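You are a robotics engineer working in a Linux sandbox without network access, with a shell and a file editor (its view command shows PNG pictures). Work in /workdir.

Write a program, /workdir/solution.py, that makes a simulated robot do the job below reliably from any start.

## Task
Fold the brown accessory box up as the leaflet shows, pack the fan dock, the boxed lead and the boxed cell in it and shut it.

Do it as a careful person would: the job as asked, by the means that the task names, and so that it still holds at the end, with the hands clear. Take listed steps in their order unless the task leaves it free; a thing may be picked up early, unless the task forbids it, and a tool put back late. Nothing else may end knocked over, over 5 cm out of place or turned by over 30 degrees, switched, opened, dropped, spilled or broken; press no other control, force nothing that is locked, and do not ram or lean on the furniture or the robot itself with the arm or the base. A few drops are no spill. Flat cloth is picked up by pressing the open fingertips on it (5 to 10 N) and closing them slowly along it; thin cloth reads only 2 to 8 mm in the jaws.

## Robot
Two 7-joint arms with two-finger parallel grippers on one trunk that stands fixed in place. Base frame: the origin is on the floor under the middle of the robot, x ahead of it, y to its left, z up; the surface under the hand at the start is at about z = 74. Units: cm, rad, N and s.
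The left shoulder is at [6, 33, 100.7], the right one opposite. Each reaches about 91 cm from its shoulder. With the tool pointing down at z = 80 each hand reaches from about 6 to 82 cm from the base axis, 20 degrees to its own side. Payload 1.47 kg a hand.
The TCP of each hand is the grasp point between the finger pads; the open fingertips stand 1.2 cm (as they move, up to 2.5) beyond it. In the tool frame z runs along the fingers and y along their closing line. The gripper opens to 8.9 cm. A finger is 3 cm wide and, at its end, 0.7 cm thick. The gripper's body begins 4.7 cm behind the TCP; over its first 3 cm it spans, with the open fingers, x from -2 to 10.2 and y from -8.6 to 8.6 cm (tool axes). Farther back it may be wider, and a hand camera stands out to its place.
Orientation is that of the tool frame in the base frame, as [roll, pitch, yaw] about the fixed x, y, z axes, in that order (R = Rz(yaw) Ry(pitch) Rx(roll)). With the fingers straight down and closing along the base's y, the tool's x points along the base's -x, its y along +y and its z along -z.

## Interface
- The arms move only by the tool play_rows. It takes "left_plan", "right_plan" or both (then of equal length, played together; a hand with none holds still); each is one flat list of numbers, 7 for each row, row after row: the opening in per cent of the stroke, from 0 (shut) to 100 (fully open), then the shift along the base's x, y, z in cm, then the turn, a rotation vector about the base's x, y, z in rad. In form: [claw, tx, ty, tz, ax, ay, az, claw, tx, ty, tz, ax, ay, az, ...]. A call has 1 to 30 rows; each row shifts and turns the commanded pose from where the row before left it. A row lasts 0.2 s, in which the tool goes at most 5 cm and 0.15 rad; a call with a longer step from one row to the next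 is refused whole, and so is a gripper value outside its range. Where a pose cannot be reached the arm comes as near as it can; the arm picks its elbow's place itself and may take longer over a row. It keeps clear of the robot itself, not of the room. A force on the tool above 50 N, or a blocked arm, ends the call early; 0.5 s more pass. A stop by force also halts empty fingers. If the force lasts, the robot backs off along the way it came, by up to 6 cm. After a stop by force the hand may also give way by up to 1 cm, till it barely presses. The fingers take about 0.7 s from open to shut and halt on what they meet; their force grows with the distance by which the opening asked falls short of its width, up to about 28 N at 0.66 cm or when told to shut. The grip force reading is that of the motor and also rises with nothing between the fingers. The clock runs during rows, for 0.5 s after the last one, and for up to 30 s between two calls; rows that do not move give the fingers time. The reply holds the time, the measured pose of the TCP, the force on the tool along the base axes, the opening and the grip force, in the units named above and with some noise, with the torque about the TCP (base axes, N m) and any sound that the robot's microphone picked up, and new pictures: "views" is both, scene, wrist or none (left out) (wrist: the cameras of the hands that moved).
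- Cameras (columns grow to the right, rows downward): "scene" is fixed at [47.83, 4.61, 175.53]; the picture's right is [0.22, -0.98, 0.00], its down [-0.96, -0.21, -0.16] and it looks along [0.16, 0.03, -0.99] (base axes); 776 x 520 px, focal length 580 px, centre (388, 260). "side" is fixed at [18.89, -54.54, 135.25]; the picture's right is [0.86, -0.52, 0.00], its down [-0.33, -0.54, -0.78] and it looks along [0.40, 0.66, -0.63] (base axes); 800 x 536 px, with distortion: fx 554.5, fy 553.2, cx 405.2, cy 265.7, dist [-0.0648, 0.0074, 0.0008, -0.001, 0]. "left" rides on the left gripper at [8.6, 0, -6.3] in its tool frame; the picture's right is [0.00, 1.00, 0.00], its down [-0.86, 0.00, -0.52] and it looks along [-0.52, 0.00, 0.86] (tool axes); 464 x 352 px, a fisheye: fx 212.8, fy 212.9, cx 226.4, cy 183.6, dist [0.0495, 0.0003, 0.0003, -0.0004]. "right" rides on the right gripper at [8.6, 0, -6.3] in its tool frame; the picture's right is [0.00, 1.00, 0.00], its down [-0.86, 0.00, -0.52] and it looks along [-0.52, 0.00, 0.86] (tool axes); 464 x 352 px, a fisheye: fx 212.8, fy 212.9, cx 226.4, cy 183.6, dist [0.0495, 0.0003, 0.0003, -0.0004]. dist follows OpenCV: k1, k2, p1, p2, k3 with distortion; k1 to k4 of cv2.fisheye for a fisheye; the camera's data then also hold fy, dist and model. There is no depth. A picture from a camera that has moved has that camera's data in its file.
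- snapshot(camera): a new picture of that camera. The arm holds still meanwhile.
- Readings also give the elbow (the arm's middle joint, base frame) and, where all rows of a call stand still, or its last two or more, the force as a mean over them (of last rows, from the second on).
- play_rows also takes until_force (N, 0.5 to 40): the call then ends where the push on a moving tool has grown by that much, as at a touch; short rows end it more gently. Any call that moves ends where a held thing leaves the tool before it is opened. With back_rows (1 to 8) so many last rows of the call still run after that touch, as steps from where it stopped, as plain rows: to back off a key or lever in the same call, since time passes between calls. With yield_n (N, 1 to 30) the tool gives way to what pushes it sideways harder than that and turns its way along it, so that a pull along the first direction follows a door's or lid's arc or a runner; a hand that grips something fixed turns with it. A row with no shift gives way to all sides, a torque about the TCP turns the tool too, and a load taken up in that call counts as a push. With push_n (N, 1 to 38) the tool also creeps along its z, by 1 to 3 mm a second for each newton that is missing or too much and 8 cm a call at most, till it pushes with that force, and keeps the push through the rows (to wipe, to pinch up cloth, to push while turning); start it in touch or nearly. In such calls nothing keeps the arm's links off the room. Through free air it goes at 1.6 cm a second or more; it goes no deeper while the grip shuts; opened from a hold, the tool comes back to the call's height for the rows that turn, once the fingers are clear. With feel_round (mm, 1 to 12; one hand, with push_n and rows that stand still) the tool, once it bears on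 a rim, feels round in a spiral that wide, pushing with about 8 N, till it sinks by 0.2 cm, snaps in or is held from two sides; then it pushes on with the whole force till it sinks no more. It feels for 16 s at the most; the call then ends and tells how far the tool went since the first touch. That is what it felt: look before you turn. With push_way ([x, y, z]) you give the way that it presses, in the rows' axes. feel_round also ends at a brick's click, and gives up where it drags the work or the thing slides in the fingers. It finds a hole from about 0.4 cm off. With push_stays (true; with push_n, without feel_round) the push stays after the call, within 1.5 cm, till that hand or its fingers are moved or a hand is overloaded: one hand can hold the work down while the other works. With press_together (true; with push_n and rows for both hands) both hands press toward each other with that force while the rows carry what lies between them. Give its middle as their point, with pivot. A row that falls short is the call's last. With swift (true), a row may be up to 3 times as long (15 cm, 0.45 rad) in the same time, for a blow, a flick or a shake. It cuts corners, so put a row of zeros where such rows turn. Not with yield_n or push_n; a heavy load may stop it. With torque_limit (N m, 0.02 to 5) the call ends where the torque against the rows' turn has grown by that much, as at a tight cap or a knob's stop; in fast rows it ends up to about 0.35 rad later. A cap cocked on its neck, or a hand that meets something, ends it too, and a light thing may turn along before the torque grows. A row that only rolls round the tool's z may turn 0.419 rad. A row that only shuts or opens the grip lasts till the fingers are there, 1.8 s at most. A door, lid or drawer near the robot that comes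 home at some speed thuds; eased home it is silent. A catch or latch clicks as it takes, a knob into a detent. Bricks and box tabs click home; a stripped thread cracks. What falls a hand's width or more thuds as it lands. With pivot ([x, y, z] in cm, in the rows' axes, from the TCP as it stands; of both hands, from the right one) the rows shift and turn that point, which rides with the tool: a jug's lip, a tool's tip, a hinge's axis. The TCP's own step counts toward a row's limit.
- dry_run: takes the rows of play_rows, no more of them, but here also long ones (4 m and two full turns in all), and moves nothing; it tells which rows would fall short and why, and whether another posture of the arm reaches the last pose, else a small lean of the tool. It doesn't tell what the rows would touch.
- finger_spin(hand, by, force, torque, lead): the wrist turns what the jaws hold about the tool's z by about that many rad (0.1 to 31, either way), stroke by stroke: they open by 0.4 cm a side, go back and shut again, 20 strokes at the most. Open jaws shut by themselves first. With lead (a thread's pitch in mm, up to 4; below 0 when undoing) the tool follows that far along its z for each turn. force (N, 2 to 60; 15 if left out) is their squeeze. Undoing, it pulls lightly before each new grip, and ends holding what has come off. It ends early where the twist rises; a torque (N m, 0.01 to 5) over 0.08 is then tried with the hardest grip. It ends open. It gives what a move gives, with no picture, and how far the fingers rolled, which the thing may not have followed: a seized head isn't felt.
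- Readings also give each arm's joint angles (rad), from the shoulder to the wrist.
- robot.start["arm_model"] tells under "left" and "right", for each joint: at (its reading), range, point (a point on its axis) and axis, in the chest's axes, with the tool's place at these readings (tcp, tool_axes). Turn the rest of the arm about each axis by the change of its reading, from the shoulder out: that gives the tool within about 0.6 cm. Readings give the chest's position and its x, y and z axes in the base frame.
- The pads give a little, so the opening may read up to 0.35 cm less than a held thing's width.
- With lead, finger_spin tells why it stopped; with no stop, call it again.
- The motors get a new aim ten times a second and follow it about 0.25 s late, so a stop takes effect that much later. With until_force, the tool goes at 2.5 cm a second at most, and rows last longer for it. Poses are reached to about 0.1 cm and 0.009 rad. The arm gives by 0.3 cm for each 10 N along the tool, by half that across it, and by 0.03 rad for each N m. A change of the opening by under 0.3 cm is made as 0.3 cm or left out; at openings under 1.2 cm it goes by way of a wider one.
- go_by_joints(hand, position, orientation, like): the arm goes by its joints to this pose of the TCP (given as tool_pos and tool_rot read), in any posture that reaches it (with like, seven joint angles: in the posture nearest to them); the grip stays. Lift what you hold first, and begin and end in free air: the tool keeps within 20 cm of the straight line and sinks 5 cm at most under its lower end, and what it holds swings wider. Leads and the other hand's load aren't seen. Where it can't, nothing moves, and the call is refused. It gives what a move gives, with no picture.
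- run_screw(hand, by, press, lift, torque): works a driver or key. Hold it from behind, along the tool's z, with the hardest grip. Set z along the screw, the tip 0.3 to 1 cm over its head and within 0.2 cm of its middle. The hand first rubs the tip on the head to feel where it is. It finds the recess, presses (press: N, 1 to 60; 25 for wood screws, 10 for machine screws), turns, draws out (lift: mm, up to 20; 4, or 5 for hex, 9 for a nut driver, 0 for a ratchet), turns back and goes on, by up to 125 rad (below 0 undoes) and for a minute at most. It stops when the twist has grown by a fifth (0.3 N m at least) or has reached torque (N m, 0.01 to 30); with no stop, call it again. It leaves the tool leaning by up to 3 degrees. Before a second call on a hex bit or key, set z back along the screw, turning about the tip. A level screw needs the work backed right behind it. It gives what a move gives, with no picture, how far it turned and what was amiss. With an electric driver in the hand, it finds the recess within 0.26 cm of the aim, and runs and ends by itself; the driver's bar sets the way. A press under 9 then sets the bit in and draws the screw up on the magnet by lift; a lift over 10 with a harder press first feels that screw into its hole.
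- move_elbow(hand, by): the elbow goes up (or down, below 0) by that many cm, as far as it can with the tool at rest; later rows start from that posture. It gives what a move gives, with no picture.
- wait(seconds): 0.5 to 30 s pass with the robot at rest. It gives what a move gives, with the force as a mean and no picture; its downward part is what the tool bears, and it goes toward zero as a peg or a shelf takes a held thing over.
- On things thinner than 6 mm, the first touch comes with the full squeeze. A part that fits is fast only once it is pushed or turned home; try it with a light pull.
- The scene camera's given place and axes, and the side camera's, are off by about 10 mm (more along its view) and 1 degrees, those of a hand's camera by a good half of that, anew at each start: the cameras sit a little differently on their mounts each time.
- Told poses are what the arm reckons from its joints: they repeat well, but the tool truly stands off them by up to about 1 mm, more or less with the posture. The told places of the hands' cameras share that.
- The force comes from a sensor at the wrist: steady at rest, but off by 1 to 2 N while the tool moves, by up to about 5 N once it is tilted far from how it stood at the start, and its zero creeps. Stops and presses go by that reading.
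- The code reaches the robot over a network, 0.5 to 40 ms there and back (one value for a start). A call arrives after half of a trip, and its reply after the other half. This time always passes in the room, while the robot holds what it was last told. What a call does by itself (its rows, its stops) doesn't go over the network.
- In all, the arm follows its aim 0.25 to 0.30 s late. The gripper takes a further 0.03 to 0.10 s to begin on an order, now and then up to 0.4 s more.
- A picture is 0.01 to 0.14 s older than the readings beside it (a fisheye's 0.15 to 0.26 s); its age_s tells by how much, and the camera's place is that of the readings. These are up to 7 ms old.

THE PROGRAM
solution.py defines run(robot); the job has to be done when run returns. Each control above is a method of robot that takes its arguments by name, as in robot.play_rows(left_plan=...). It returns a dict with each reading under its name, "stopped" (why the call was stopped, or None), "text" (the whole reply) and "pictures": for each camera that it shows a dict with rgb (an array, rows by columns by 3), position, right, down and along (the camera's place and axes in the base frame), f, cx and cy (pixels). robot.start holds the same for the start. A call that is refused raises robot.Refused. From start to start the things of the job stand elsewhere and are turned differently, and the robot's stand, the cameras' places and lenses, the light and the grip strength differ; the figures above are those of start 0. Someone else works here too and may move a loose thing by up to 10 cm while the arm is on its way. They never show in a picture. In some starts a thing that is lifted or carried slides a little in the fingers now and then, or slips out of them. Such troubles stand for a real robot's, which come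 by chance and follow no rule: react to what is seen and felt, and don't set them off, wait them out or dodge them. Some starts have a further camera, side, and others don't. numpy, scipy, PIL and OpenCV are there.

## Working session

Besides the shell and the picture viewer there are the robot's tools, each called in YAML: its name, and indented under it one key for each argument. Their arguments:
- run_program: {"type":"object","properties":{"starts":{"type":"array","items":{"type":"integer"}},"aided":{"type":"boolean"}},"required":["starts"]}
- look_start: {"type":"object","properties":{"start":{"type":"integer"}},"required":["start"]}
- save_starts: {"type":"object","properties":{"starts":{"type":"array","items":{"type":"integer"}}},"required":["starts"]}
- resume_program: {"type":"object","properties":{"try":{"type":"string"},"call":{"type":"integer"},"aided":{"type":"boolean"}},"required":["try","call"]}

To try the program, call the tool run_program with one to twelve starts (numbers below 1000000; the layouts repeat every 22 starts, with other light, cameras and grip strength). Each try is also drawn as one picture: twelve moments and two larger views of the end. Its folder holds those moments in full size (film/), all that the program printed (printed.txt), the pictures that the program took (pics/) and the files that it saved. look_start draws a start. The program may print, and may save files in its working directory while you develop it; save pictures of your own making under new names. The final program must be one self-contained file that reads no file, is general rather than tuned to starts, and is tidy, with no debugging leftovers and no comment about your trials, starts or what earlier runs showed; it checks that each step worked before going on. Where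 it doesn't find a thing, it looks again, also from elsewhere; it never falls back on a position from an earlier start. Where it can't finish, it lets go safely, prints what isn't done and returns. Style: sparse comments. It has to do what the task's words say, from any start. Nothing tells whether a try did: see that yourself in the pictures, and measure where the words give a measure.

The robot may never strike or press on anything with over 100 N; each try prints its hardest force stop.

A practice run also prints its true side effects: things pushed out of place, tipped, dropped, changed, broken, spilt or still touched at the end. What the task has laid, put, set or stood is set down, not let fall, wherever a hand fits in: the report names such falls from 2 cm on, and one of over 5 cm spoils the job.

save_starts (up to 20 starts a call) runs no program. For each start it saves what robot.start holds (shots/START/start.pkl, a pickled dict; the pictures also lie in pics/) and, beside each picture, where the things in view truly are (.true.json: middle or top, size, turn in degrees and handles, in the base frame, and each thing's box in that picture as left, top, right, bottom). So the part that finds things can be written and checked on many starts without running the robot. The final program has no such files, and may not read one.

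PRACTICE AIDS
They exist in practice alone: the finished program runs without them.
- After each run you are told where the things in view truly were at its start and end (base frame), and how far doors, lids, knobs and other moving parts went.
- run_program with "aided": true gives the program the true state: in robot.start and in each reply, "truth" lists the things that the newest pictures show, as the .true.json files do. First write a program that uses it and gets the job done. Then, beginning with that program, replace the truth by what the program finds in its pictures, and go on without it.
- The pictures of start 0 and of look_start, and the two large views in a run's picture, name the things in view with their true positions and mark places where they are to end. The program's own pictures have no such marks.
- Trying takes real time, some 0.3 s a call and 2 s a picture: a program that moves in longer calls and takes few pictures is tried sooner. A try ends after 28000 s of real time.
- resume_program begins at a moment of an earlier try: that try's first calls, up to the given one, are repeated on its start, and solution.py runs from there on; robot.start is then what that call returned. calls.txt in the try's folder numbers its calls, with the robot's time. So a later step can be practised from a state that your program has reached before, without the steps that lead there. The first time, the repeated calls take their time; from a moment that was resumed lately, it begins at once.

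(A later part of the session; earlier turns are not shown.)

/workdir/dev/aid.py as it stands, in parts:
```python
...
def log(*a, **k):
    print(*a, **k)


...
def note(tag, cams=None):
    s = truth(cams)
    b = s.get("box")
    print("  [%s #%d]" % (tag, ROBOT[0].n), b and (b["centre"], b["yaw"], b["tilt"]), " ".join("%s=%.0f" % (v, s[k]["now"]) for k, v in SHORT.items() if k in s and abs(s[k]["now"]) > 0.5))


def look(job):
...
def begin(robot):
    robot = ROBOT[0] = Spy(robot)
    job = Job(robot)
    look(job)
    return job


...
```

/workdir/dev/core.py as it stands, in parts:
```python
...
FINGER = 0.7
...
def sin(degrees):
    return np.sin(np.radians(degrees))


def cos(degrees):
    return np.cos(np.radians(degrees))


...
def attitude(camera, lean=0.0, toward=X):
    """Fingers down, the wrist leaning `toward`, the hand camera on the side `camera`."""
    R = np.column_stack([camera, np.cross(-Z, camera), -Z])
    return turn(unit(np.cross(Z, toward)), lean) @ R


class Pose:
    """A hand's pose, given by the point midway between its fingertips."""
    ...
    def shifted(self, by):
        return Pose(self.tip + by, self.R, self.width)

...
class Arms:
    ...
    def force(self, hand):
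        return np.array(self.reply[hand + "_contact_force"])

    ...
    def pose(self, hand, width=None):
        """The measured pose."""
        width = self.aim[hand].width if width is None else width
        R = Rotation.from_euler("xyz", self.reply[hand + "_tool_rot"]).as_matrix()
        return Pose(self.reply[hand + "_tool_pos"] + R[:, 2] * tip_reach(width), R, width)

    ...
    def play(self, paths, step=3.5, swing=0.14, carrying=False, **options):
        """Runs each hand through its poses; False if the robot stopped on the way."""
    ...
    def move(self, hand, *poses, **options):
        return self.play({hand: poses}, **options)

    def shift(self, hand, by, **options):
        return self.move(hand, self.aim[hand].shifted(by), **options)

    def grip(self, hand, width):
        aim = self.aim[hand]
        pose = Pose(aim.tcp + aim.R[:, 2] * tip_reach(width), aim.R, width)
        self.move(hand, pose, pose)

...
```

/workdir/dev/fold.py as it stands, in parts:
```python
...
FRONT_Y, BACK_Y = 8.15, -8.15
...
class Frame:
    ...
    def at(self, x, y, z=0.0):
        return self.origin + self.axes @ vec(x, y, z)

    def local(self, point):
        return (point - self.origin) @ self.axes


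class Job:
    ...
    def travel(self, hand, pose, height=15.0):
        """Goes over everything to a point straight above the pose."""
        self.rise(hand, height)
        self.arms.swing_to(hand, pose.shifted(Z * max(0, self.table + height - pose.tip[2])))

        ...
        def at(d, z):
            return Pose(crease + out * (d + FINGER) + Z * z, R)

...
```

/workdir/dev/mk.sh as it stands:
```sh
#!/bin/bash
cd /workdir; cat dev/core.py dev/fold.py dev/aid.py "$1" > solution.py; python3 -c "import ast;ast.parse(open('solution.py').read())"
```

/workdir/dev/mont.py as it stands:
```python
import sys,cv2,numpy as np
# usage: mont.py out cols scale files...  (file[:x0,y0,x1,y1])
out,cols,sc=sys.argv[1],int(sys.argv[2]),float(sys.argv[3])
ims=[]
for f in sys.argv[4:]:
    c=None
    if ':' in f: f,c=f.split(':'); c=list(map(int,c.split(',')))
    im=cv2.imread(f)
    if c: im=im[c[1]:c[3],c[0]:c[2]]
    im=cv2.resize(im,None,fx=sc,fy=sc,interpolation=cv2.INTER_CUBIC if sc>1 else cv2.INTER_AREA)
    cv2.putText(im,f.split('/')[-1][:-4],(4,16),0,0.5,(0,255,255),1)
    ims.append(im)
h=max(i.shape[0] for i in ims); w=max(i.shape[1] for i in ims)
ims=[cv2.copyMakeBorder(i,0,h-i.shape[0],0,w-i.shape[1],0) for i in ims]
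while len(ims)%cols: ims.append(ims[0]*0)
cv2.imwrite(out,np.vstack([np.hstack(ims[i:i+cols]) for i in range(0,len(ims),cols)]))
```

```bash
cd /workdir && cat > dev/m2.py <<'E'
def run(robot):
    j=begin(robot)
    box=j.box; arms=j.arms
    arms.grip(j.front,3.0)
    a=arms.aim[j.front]
    arms.move(j.front,a.shifted(-6*a.R[:,2]),a.shifted(-6*a.R[:,2]+12*box.y+3*Z))
    note('let go')
    RF=attitude(box.x,50,box.y)
    def guide(y,z): return Pose(box.at(0,y,z)+FINGER*(box.y*cos(50)-Z*sin(50)),RF)
    j.travel(j.front,guide(16,8),12); arms.move(j.front,guide(16,8))
    hand=j.back
    R=attitude(box.x,45,-box.y)
    def touching(y,z): return Pose(box.at(0,y,z)-FINGER*(box.y+Z)*sin(45),R)
    def over(e,r):
        p=touching(BACK_Y+r*cos(e)-0.15*sin(e),5.1+r*sin(e)+0.15*cos(e))
        return p.shifted(1.4*cos(45)*(box.y+Z)) if e<45 else p
    for e in (50,44,35,27,20):
        arms.move(hand,over(e,9.3),step=0.8)
        log(e,arms.force(hand),end=''); note('over',['left','right'])
    look(j); box=j.box
    arms.move(j.front,guide(10,8.6),guide(6.3,8.4),step=1)
    log(arms.force(j.front),end='');note('guide')
    for e,y,z in ((16,6.6,7.6),(12,6.9,6.6),(8,10,7)):
        arms.play({hand:[over(e,9.3)],j.front:[guide(y,z)]},step=0.5)
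        log(e,arms.force(hand),arms.force(j.front),end=''); note('over',['left','right'])
    arms.move(j.front,guide(16,9))
    for e in (4,0,-3):
        arms.move(hand,over(e,9.3),step=0.5)
        log(e,arms.force(hand),end=''); note('over',['left','right'])
    robot.wait(seconds=5)
    arms.shift(hand,3*Z,step=0.5); arms.shift(hand,8*Z)
    note('free',['left','right','side'])
    robot.wait(seconds=10)
    note('free',['left','right','side'])
E
dev/mk.sh dev/m2.py
```

```text
(no output)
```

resume_program:
  try: "045_start15"
  call: 501
  aided: true

```text
start 15: the program ran to its end; ended at 642 s after 59 calls; force stops 0; side effects: ac box lid is still touched; picture: runs/046_start15/film.png
truly, at the start (base frame, cm): brown accessory box middle [50.4, 3.4, 74.1], turned -179.0 degrees; fan dock middle [59.9, 38.9, 75.0], turned -147.0 degrees; brown accessory box inside top [50.4, 3.2, 74.3], turned -179.0 degrees; boxed lead middle [33.5, 31.4, 74.9], turned 109.0 degrees; boxed cell middle [57.9, -45.1, 75.0], turned -151.0 degrees; brown accessory box inner wall middle [50.2, 19.5, 74.1], turned to -0.0 degrees (shut 90.0, open 0.0); brown accessory box right lid wing middle [39.6, -17.8, 74.1], turned to 0.0 degrees (shut 90.0, open 0.0); brown accessory box wall top middle [50.3, 16.8, 74.1], turned to -0.0 degrees (shut 90.0, open 0.0); brown accessory box lid middle [50.6, -17.4, 74.1], turned to 0.0 degrees (shut 90.0, open 0.0); brown accessory box right back ear middle [38.4, -7.3, 74.1], turned to 0.0 degrees (shut 90.0, open 0.0); brown accessory box back wall middle [50.5, -7.3, 74.1], turned to -0.0 degrees (shut 90.0, open 0.0); brown accessory box front wall middle [50.3, 14.0, 74.1], turned to -0.0 degrees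 (shut 90.0, open 0.0); brown accessory box right front ear middle [38.2, 14.0, 74.1], turned to -0.0 degrees (shut 90.0, open 0.0); brown accessory box lid flap middle [50.7, -27.0, 74.1], turned to 0.0 degrees (shut 90.0, open 0.0); brown accessory box left lid wing middle [61.7, -17.5, 74.1], turned to 0.0 degrees (shut 90.0, open 0.0); brown accessory box right side middle [38.3, 3.2, 74.1], turned to 0.0 degrees (shut 90.0, open 0.0)
truly, at the end (base frame, cm): brown accessory box middle [50.9, 29.4, 75.5], turned 178.0 degrees; fan dock middle [60.2, 40.8, 75.0], turned -144.0 degrees; brown accessory box inside top [50.9, 29.3, 75.7], turned 178.0 degrees; boxed lead middle [33.5, 31.4, 74.9], turned 109.0 degrees; boxed cell middle [57.9, -45.1, 75.0], turned -151.0 degrees; brown accessory box lid middle [50.5, 18.9, 89.2], turned to 12.1 degrees (shut 90.0, open 0.0); brown accessory box wall top middle [51.3, 38.0, 79.0], turned to 94.3 degrees (shut 90.0, open 0.0); brown accessory box lid flap middle [50.5, 19.9, 97.3], turned to 81.6 degrees (shut 90.0, open 0.0); brown accessory box inner wall middle [51.3, 37.2, 76.7], turned to 84.9 degrees (shut 90.0, open 0.0); brown accessory box front wall middle [51.3, 37.9, 76.6], turned to 89.4 degrees (shut 90.0, open 0.0); brown accessory box left lid wing middle [60.1, 20.3, 89.7], turned to 79.9 degrees (shut 90.0, open 0.0); brown accessory box left front ear middle [58.0, 37.3, 76.6], turned to 89.6 degrees (shut 90.0, open 0.0); brown accessory box right lid wing middle [41.0, 21.1, 89.7], turned to 77.2 degrees (shut 90.0, open 0.0); brown accessory box right side middle [41.3, 30.2, 78.0], turned to 89.7 degrees (shut 90.0, open 0.0); brown accessory box left side middle [60.6, 29.4, 78.0], turned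 to 89.7 degrees (shut 90.0, open 0.0); brown accessory box back wall middle [50.6, 20.6, 79.3], turned to 61.2 degrees (shut 90.0, open 0.0)
truly, parts that move: brown accessory box inner wall turns from 90 (shut) to 0 (open) degrees: -0 at the start, -0 to 86 on the way, 84.9 at the end; brown accessory box right lid wing turns from 90 (shut) to 0 (open) degrees: 0 at the start, 0 to 77.3 on the way, 77.2 at the end; brown accessory box wall top turns from 90 (shut) to 0 (open) degrees: -0 at the start, -0 to 94.6 on the way, 94.3 at the end; brown accessory box lid turns from 90 (shut) to 0 (open) degrees: 0 at the start, -2.6 to 28.3 on the way, 12.1 at the end; brown accessory box right back ear turns from 90 (shut) to 0 (open) degrees: 0 at the start, 0 to 99.2 on the way, 98.4 at the end; brown accessory box back wall turns from 90 (shut) to 0 (open) degrees: -0 at the start, -0 to 90.6 on the way, 61.2 at the end; brown accessory box front wall turns from 90 (shut) to 0 (open) degrees: -0 at the start, -0 to 90 on the way, 89.4 at the end; brown accessory box right front ear turns from 90 (shut) to 0 (open) degrees: -0 at the start, -0 to 89.6 on the way, 89.6 at the end
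  [let go #6] ([51.6, 6.0, 74.1], -175.0, 0) fS=90 nBE=99 fBE=92 FW=89 WT=94 IW=85 BW=89 LID=17 FL=82 nW=77 fW=80
50 [2.2 1.5 1.3]  [over #13] ([51.4, 13.1, 74.2], -178.0, 0) fS=90 nBE=98 fBE=92 FW=89 WT=94 IW=85 BW=66 LID=13 FL=82 nW=77 fW=80
44 [2.5 1.8 1.5]  [over #16] ([51.3, 15.6, 74.1], -177.0, 0) nS=90 fS=90 fFE=90 FW=89 WT=94 IW=85 BW=64 LID=13 FL=82 nW=77 fW=80
35 [2.4 1.4 1.6]  [over #19] ([51.3, 15.6, 74.1], -177.0, 0) nS=90 fS=90 fFE=90 FW=89 WT=94 IW=85 BW=66 LID=14 FL=82 nW=77 fW=80
27 [2.5 1.4 1.5]  [over #22] ([51.2, 16.0, 74.2], -177.0, 0) fS=90 fFE=90 fBE=92 FW=89 WT=94 IW=85 BW=66 LID=13 FL=82 nW=77 fW=80
20 [2.3 1.5 1.9]  [over #25] ([51.2, 16.3, 74.1], -177.0, 0) fFE=90 nBE=98 fBE=92 FW=89 WT=94 IW=85 BW=66 LID=13 FL=82 nW=77 fW=80
[2.6 0.6 0.3]  [guide #30] ([51.2, 16.3, 74.1], -177.0, 0) nS=90 nBE=98 fBE=92 FW=89 WT=94 IW=85 BW=66 LID=13 FL=82 nW=77 fW=80
16 [2.3 1.4 1.6] [2.4 0.6 0.3]  [over #33] ([51.0, 29.1, 74.2], 179.0, 0) nS=90 fS=90 nBE=98 fBE=92 WT=94 IW=85 BW=67 LID=13 FL=82 nW=77 fW=80
12 [2.1 1.3 1.5] [2.5 0.9 0.4]  [over #36] ([51.0, 29.2, 74.2], 179.0, 0) nS=90 fS=90 nBE=98 fBE=92 WT=94 IW=85 BW=67 LID=13 FL=82 nW=77 fW=80
8 [2.3 1.6 1.7] [2.4 0.7 0.2]  [over #39] ([51.0, 29.3, 74.2], 178.0, 0) nS=90 fS=90 nBE=98 fBE=92 FW=89 WT=94 IW=85 BW=67 LID=13 nW=77 fW=80
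4 [2.  1.4 1.7]  [over #43] ([51.0, 29.3, 74.2], 178.0, 0) fFE=90 nBE=98 fBE=92 FW=89 WT=94 IW=85 BW=66 LID=13 FL=82 nW=77 fW=80
0 [2.2 1.7 1.5]  [over #46] ([51.0, 29.3, 74.2], 178.0, 0) nS=90 fFE=90 nBE=98 fBE=92 FW=89 WT=94 IW=85 BW=66 LID=13 nW=77 fW=80
-3 [2.1 1.4 1.6]  [over #49] ([51.0, 29.3, 74.2], 178.0, 0) nS=90 fFE=90 nBE=98 fBE=92 FW=89 WT=94 IW=85 BW=66 LID=13 nW=77 fW=80
  [free #54] ([50.9, 29.4, 75.6], 178.0, 10) nS=90 fS=90 fFE=90 FW=89 WT=94 IW=85 BW=61 LID=12 FL=82 nW=77 fW=80
  [free #57] ([50.9, 29.4, 75.5], 178.0, 10) nS=90 fS=90 fFE=90 FW=89 WT=94 IW=85 BW=61 LID=12 FL=82 nW=77 fW=80
```

```bash
cd /workdir; cat > dev/m2.py <<'E'
def run(robot):
    j=begin(robot)
    box=j.box; arms=j.arms
    hand=j.back
    R=attitude(box.x,45,-box.y)
    def touching(y,z): return Pose(box.at(0,y,z)-FINGER*(box.y+Z)*sin(45),R)
    def over(e,r):
        p=touching(BACK_Y+r*cos(e)-0.15*sin(e),5.1+r*sin(e)+0.15*cos(e))
        return p
    arms.move(hand,touching(-17,14),step=1.5)
    arms.grip(j.front,3.0)
    a=arms.aim[j.front]
    arms.move(j.front,a.shifted(-6*a.R[:,2]),a.shifted(-6*a.R[:,2]+8*box.y+3*Z))
    note('let go')
    look(j); box=j.box
    RF=attitude(box.y,20,box.y)
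    p=Pose(box.at(0,6.8+1.5*cos(20),5.25+0.3),RF)
    j.travel(j.front,p,12); arms.move(j.front,p.shifted(Z),p)
    arms.move(j.front,*[p]*6,push_n=20,push_stays=True,push_way=[0,0,-1])
    log(box.local(arms.pose(j.front).tip)); note('hold')
    for e in (90,70,50,35,27,22,18,14,10):
        arms.move(hand,over(e,9.3),step=0.8)
        log(e,arms.force(hand),arms.force(j.front),end=''); note('over',['left','right'])
    arms.move(j.front,p.shifted(1.0*Z),p.shifted(1.0*Z+3*box.y),p.shifted(5*Z+8*box.y),step=1)
    note('off')
    for e in (5,0,-3):
        arms.move(hand,over(e,9.3),step=0.5)
        log(e,arms.force(hand),end=''); note('over',['left','right'])
    robot.wait(seconds=10)
    arms.shift(hand,3*Z,step=0.5); arms.shift(hand,8*Z)
    note('free',['left','right','side'])
    robot.wait(seconds=10)
    note('free',['left','right','side'])
E
dev/mk.sh dev/m2.py
```

```text
(no output)
```

resume_program:
  try: "045_start15"
  call: 501
  aided: true

```text
start 15: the program ran to its end; ended at 655 s after 65 calls; force stops 8, the hardest at 68 N; side effects: none; picture: runs/047_start15/film.png
truly, at the start (base frame, cm): brown accessory box middle [50.4, 3.4, 74.1], turned -179.0 degrees; fan dock middle [59.9, 38.9, 75.0], turned -147.0 degrees; brown accessory box inside top [50.4, 3.2, 74.3], turned -179.0 degrees; boxed lead middle [33.5, 31.4, 74.9], turned 109.0 degrees; boxed cell middle [57.9, -45.1, 75.0], turned -151.0 degrees; brown accessory box inner wall middle [50.2, 19.5, 74.1], turned to -0.0 degrees (shut 90.0, open 0.0); brown accessory box right lid wing middle [39.6, -17.8, 74.1], turned to 0.0 degrees (shut 90.0, open 0.0); brown accessory box wall top middle [50.3, 16.8, 74.1], turned to -0.0 degrees (shut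 90.0, open 0.0); brown accessory box lid middle [50.6, -17.4, 74.1], turned to 0.0 degrees (shut 90.0, open 0.0); brown accessory box right back ear middle [38.4, -7.3, 74.1], turned to 0.0 degrees (shut 90.0, open 0.0); brown accessory box back wall middle [50.5, -7.3, 74.1], turned to -0.0 degrees (shut 90.0, open 0.0); brown accessory box front wall middle [50.3, 14.0, 74.1], turned to -0.0 degrees (shut 90.0, open 0.0); brown accessory box right front ear middle [38.2, 14.0, 74.1], turned to -0.0 degrees (shut 90.0, open 0.0); brown accessory box lid flap middle [50.7, -27.0, 74.1], turned to 0.0 degrees (shut 90.0, open 0.0); brown accessory box left lid wing middle [61.7, -17.5, 74.1], turned to 0.0 degrees (shut 90.0, open 0.0); brown accessory box right side middle [38.3, 3.2, 74.1], turned to 0.0 degrees (shut 90.0, open 0.0)
truly, at the end (base frame, cm): brown accessory box middle [52.1, 15.4, 74.1], turned -177.0 degrees; fan dock middle [59.9, 38.9, 75.0], turned -147.0 degrees; brown accessory box inside top [52.1, 15.3, 74.3], turned -177.0 degrees; boxed lead middle [33.5, 31.4, 74.9], turned 109.0 degrees; boxed cell middle [57.9, -45.1, 75.0], turned -151.0 degrees; brown accessory box lid flap middle [52.9, -0.8, 92.7], turned to 81.6 degrees (shut 90.0, open 0.0); brown accessory box wall top middle [51.7, 23.3, 79.0], turned to 93.1 degrees (shut 90.0, open 0.0); brown accessory box inner wall middle [51.8, 22.9, 76.6], turned to 86.1 degrees (shut 90.0, open 0.0); brown accessory box front wall middle [51.7, 23.6, 76.6], turned to 89.4 degrees (shut 90.0, open 0.0); brown accessory box lid middle [52.8, 0.7, 84.6], turned to 20.0 degrees (shut 90.0, open 0.0); brown accessory box left front ear middle [58.5, 23.6, 76.6], turned to 89.6 degrees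 (shut 90.0, open 0.0); brown accessory box left lid wing middle [62.4, 2.7, 85.7], turned to 76.3 degrees (shut 90.0, open 0.0); brown accessory box left side middle [61.8, 15.9, 76.6], turned to 89.5 degrees (shut 90.0, open 0.0); brown accessory box right lid wing middle [43.1, 1.7, 85.7], turned to 75.0 degrees (shut 90.0, open 0.0); brown accessory box right side middle [42.5, 15.0, 76.6], turned to 89.5 degrees (shut 90.0, open 0.0); brown accessory box right back ear middle [45.5, 7.7, 76.6], turned to 98.9 degrees (shut 90.0, open 0.0)
truly, parts that move: brown accessory box inner wall turns from 90 (shut) to 0 (open) degrees: -0 at the start, -0 to 86.1 on the way, 86.1 at the end; brown accessory box right lid wing turns from 90 (shut) to 0 (open) degrees: 0 at the start, 0 to 77.3 on the way, 75 at the end; brown accessory box wall top turns from 90 (shut) to 0 (open) degrees: -0 at the start, -0 to 94.5 on the way, 93.1 at the end; brown accessory box lid turns from 90 (shut) to 0 (open) degrees: 0 at the start, 0 to 41 on the way, 20 at the end; brown accessory box right back ear turns from 90 (shut) to 0 (open) degrees: 0 at the start, 0 to 112.8 on the way, 98.9 at the end; brown accessory box back wall turns from 90 (shut) to 0 (open) degrees: -0 at the start, -0 to 91.4 on the way, 58.1 at the end; brown accessory box front wall turns from 90 (shut) to 0 (open) degrees: -0 at the start, -0 to 90.5 on the way, 89.4 at the end; brown accessory box right front ear turns from 90 (shut) to 0 (open) degrees: -0 at the start, -0 to 89.6 on the way, 89.6 at the end
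sed its limit at 68 N (the readings are from after the stop); the commanded pose is now the me']
22 [ 0.3 -2.5  6. ] [0.  1.7 3. ]  [over #34] ([52.6, 4.3, 74.2], -177.0, 0) nS=90 fS=90 nBE=112 fBE=111 FW=90 WT=94 IW=86 BW=91 LID=40 FL=82 nW=76 fW=78
NOTE play_rows ['stopped in row 5 (right hand): the force on the tool passed its limit at 60 N (the readings are from after the stop); the commanded pose is now the me']
18 [ 0.2 -3.   6. ] [0.5 1.1 2.1]  [over #37] ([52.7, 4.5, 74.2], -176.0, 0) nS=90 fS=90 nBE=112 fBE=112 FW=89 WT=93 IW=86 BW=91 LID=40 FL=82 nW=76 fW=78
NOTE play_rows ['stopped in row 5 (right hand): the force on the tool passed its limit at 63 N (the readings are from after the stop); the commanded pose is now the me']
14 [ 0.8 -2.8  6.6] [0.4 0.9 2.3]  [over #40] ([52.7, 4.5, 74.1], -176.0, 0) nS=90 fS=90 nBE=112 fBE=112 FW=89 WT=93 IW=86 BW=91 LID=40 FL=82 nW=76 fW=78
NOTE play_rows ['stopped in row 5 (right hand): the force on the tool passed its limit at 61 N (the readings are from after the stop); the commanded pose is now the me']
10 [ 0.  -3.4  7.2] [-0.2  1.3  2.8]  [over #43] ([52.7, 4.6, 74.2], -176.0, 0) nS=90 fS=90 nBE=113 fBE=112 FW=89 WT=93 IW=86 BW=91 LID=40 FL=82 nW=76 fW=78
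  [off #46] ([52.8, 4.9, 74.1], -176.0, 0) nS=90 fS=90 nBE=109 fBE=109 FW=89 WT=93 IW=86 BW=91 LID=40 FL=82 nW=76 fW=78
NOTE play_rows ['stopped in row 7 (right hand): the force on the tool passed its limit at 56 N (the readings are from after the stop); the commanded pose is now the me']
5 [2.3 0.9 3.7]  [over #49] ([52.7, 5.4, 74.1], -176.0, 0) nS=89 fS=89 nBE=107 fBE=106 FW=89 WT=93 IW=86 BW=91 LID=40 FL=82 nW=76 fW=77
NOTE play_rows ['stopped in row 8 (right hand): the force on the tool passed its limit at 58 N (the readings are from after the stop); the commanded pose is now the me']
0 [1.8 1.9 2.7]  [over #52] ([52.7, 5.9, 74.1], -176.0, 0) nS=89 fS=89 nBE=103 fBE=103 FW=89 WT=93 IW=86 BW=91 LID=40 FL=82 nW=75 fW=77
NOTE play_rows ['stopped in row 8 (right hand): the force on the tool passed its limit at 59 N (the readings are from after the stop); the commanded pose is now the me']
-3 [2.2 2.3 2.8]  [over #55] ([52.6, 6.5, 74.1], -176.0, 0) nS=89 fS=89 nBE=103 fBE=102 FW=89 WT=93 IW=86 BW=91 LID=40 FL=82 nW=75 fW=76
  [free #60] ([52.1, 15.4, 74.1], -177.0, 0) nS=90 fS=90 fFE=90 nBE=99 fBE=92 FW=89 WT=93 IW=86 LID=20 FL=82 nW=75 fW=76
  [free #63] ([52.1, 15.4, 74.1], -177.0, 0) nS=90 fS=90 fFE=90 nBE=99 FW=89 WT=93 IW=86 LID=20 FL=82 nW=75 fW=76
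```

```bash
cd /workdir; head -20 runs/047_start15/printed.txt | cut -c1-170; cd runs/047_start15/pics; ls | grep png | tr '\n' ' '; python3 ../../../dev/mont.py ../../../tmp/a.png 2 1.8 $(ls *left.png | sed -n '8p') $(ls *right.png | sed -n '8p') $(ls ../../045_start15/pics/*side.png | tail -1):250,100,650,400 $(ls *side.png | tail -1):250,100,650,400
```

```text
  [let go #7] ([52.0, 3.7, 74.1], -178.0, 0) nS=90 nBE=99 fBE=92 FW=89 WT=94 IW=85 BW=51 LID=11 FL=82 nW=77 fW=80
[-0.01  8.21  5.05]
  [hold #16] ([52.0, 3.7, 74.1], -179.0, 0) nS=90 fS=90 nBE=99 fBE=92 FW=90 WT=94 IW=85 BW=51 LID=11 FL=82 nW=77 fW=80
90 [2.2 1.2 1.1] [-7.3  3.8 19.7]  [over #19] ([52.0, 3.7, 74.1], -179.0, 0) nS=90 fS=90 nBE=99 fBE=92 FW=90 WT=94 IW=85 BW=80 LID=15 FL=82 nW=77 fW=80
70 [1.9 0.8 1.3] [-6.7  4.1 19.5]  [over #22] ([52.0, 3.7, 74.2], -179.0, 0) nS=90 fS=90 nBE=99 fBE=92 FW=90 WT=94 IW=85 BW=91 LID=18 FL=82 nW=77 fW=80
50 [2.6 0.2 2.2] [-6.8  4.3 19.9]  [over #25] ([52.0, 3.7, 74.2], -179.0, 0) nS=90 fS=90 nBE=99 fBE=92 FW=90 WT=94 IW=85 BW=91 LID=38 FL=82 nW=77 fW=80
35 [ -7.9 -21.8  28.4] [-3.1  5.3 18.6]  [over #28] ([52.3, 3.9, 74.1], -178.0, 0) nS=90 fS=90 nBE=103 fBE=102 FW=90 WT=94 IW=85 BW=91 LID=41 FL=82 nW=77 fW=79
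NOTE play_rows ['stopped in row 2 (right hand): the force on the tool passed its limit at 61 N (the readings are from after the stop); the commanded pose is now the me']
27 [ 0.1 -1.7  5.4] [-0.3  2.3  2.8]  [over #31] ([52.3, 4.0, 74.1], -178.0, 0) nS=90 fS=90 nBE=108 fBE=108 FW=90 WT=94 IW=86 BW=91 LID=40 FL=82 nW=77 fW=79
NOTE play_rows ['stopped in row 5 (right hand): the force on the tool passed its limit at 68 N (the readings are from after the stop); the commanded pose is now the me']
22 [ 0.3 -2.5  6. ] [0.  1.7 3. ]  [over #34] ([52.6, 4.3, 74.2], -177.0, 0) nS=90 fS=90 nBE=112 fBE=111 FW=90 WT=94 IW=86 BW=91 LID=40 FL=82 nW=76 fW=78
NOTE play_rows ['stopped in row 5 (right hand): the force on the tool passed its limit at 60 N (the readings are from after the stop); the commanded pose is now the me']
18 [ 0.2 -3.   6. ] [0.5 1.1 2.1]  [over #37] ([52.7, 4.5, 74.2], -176.0, 0) nS=90 fS=90 nBE=112 fBE=112 FW=89 WT=93 IW=86 BW=91 LID=40 FL=82 nW=76 fW=78
NOTE play_rows ['stopped in row 5 (right hand): the force on the tool passed its limit at 63 N (the readings are from after the stop); the commanded pose is now the me']
14 [ 0.8 -2.8  6.6] [0.4 0.9 2.3]  [over #40] ([52.7, 4.5, 74.1], -176.0, 0) nS=90 fS=90 nBE=112 fBE=112 FW=89 WT=93 IW=86 BW=91 LID=40 FL=82 nW=76 fW=78
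NOTE play_rows ['stopped in row 5 (right hand): the force on the tool passed its limit at 61 N (the readings are from after the stop); the commanded pose is now the me']
10 [ 0.  -3.4  7.2] [-0.2  1.3  2.8]  [over #43] ([52.7, 4.6, 74.2], -176.0, 0) nS=90 fS=90 nBE=113 fBE=112 FW=89 WT=93 IW=86 BW=91 LID=40 FL=82 nW=76 fW=78
  [off #46] ([52.8, 4.9, 74.1], -176.0, 0) nS=90 fS=90 nBE=109 fBE=109 FW=89 WT=93 IW=86 BW=91 LID=40 FL=82 nW=76 fW=78
NOTE play_rows ['stopped in row 7 (right hand): the force on the tool passed its limit at 56 N (the readings are from after the stop); the commanded pose is now the me']
5 [2.3 0.9 3.7]  [over #49] ([52.7, 5.4, 74.1], -176.0, 0) nS=89 fS=89 nBE=107 fBE=106 FW=89 WT=93 IW=86 BW=91 LID=40 FL=82 nW=76 fW=77
563_side.png 564_left.png 565_right.png 569_left.png 570_right.png 571_left.png 572_right.png 578_left.png 579_right.png 581_left.png 582_right.png 584_left.png 585_right.png 587_left.png 588_right.png 590_left.png 591_right.png 593_left.png 594_right.png 596_left.png 597_right.png 599_left.png 600_right.png 602_left.png 603_right.png 605_left.png 606_right.png 609_left.png 610_right.png 612_left.png 613_right.png 615_left.png 616_right.png 618_left.png 619_right.png 623_left.png 624_right.png 625_side.png 627_left.png 628_right.png 629_side.png 
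```

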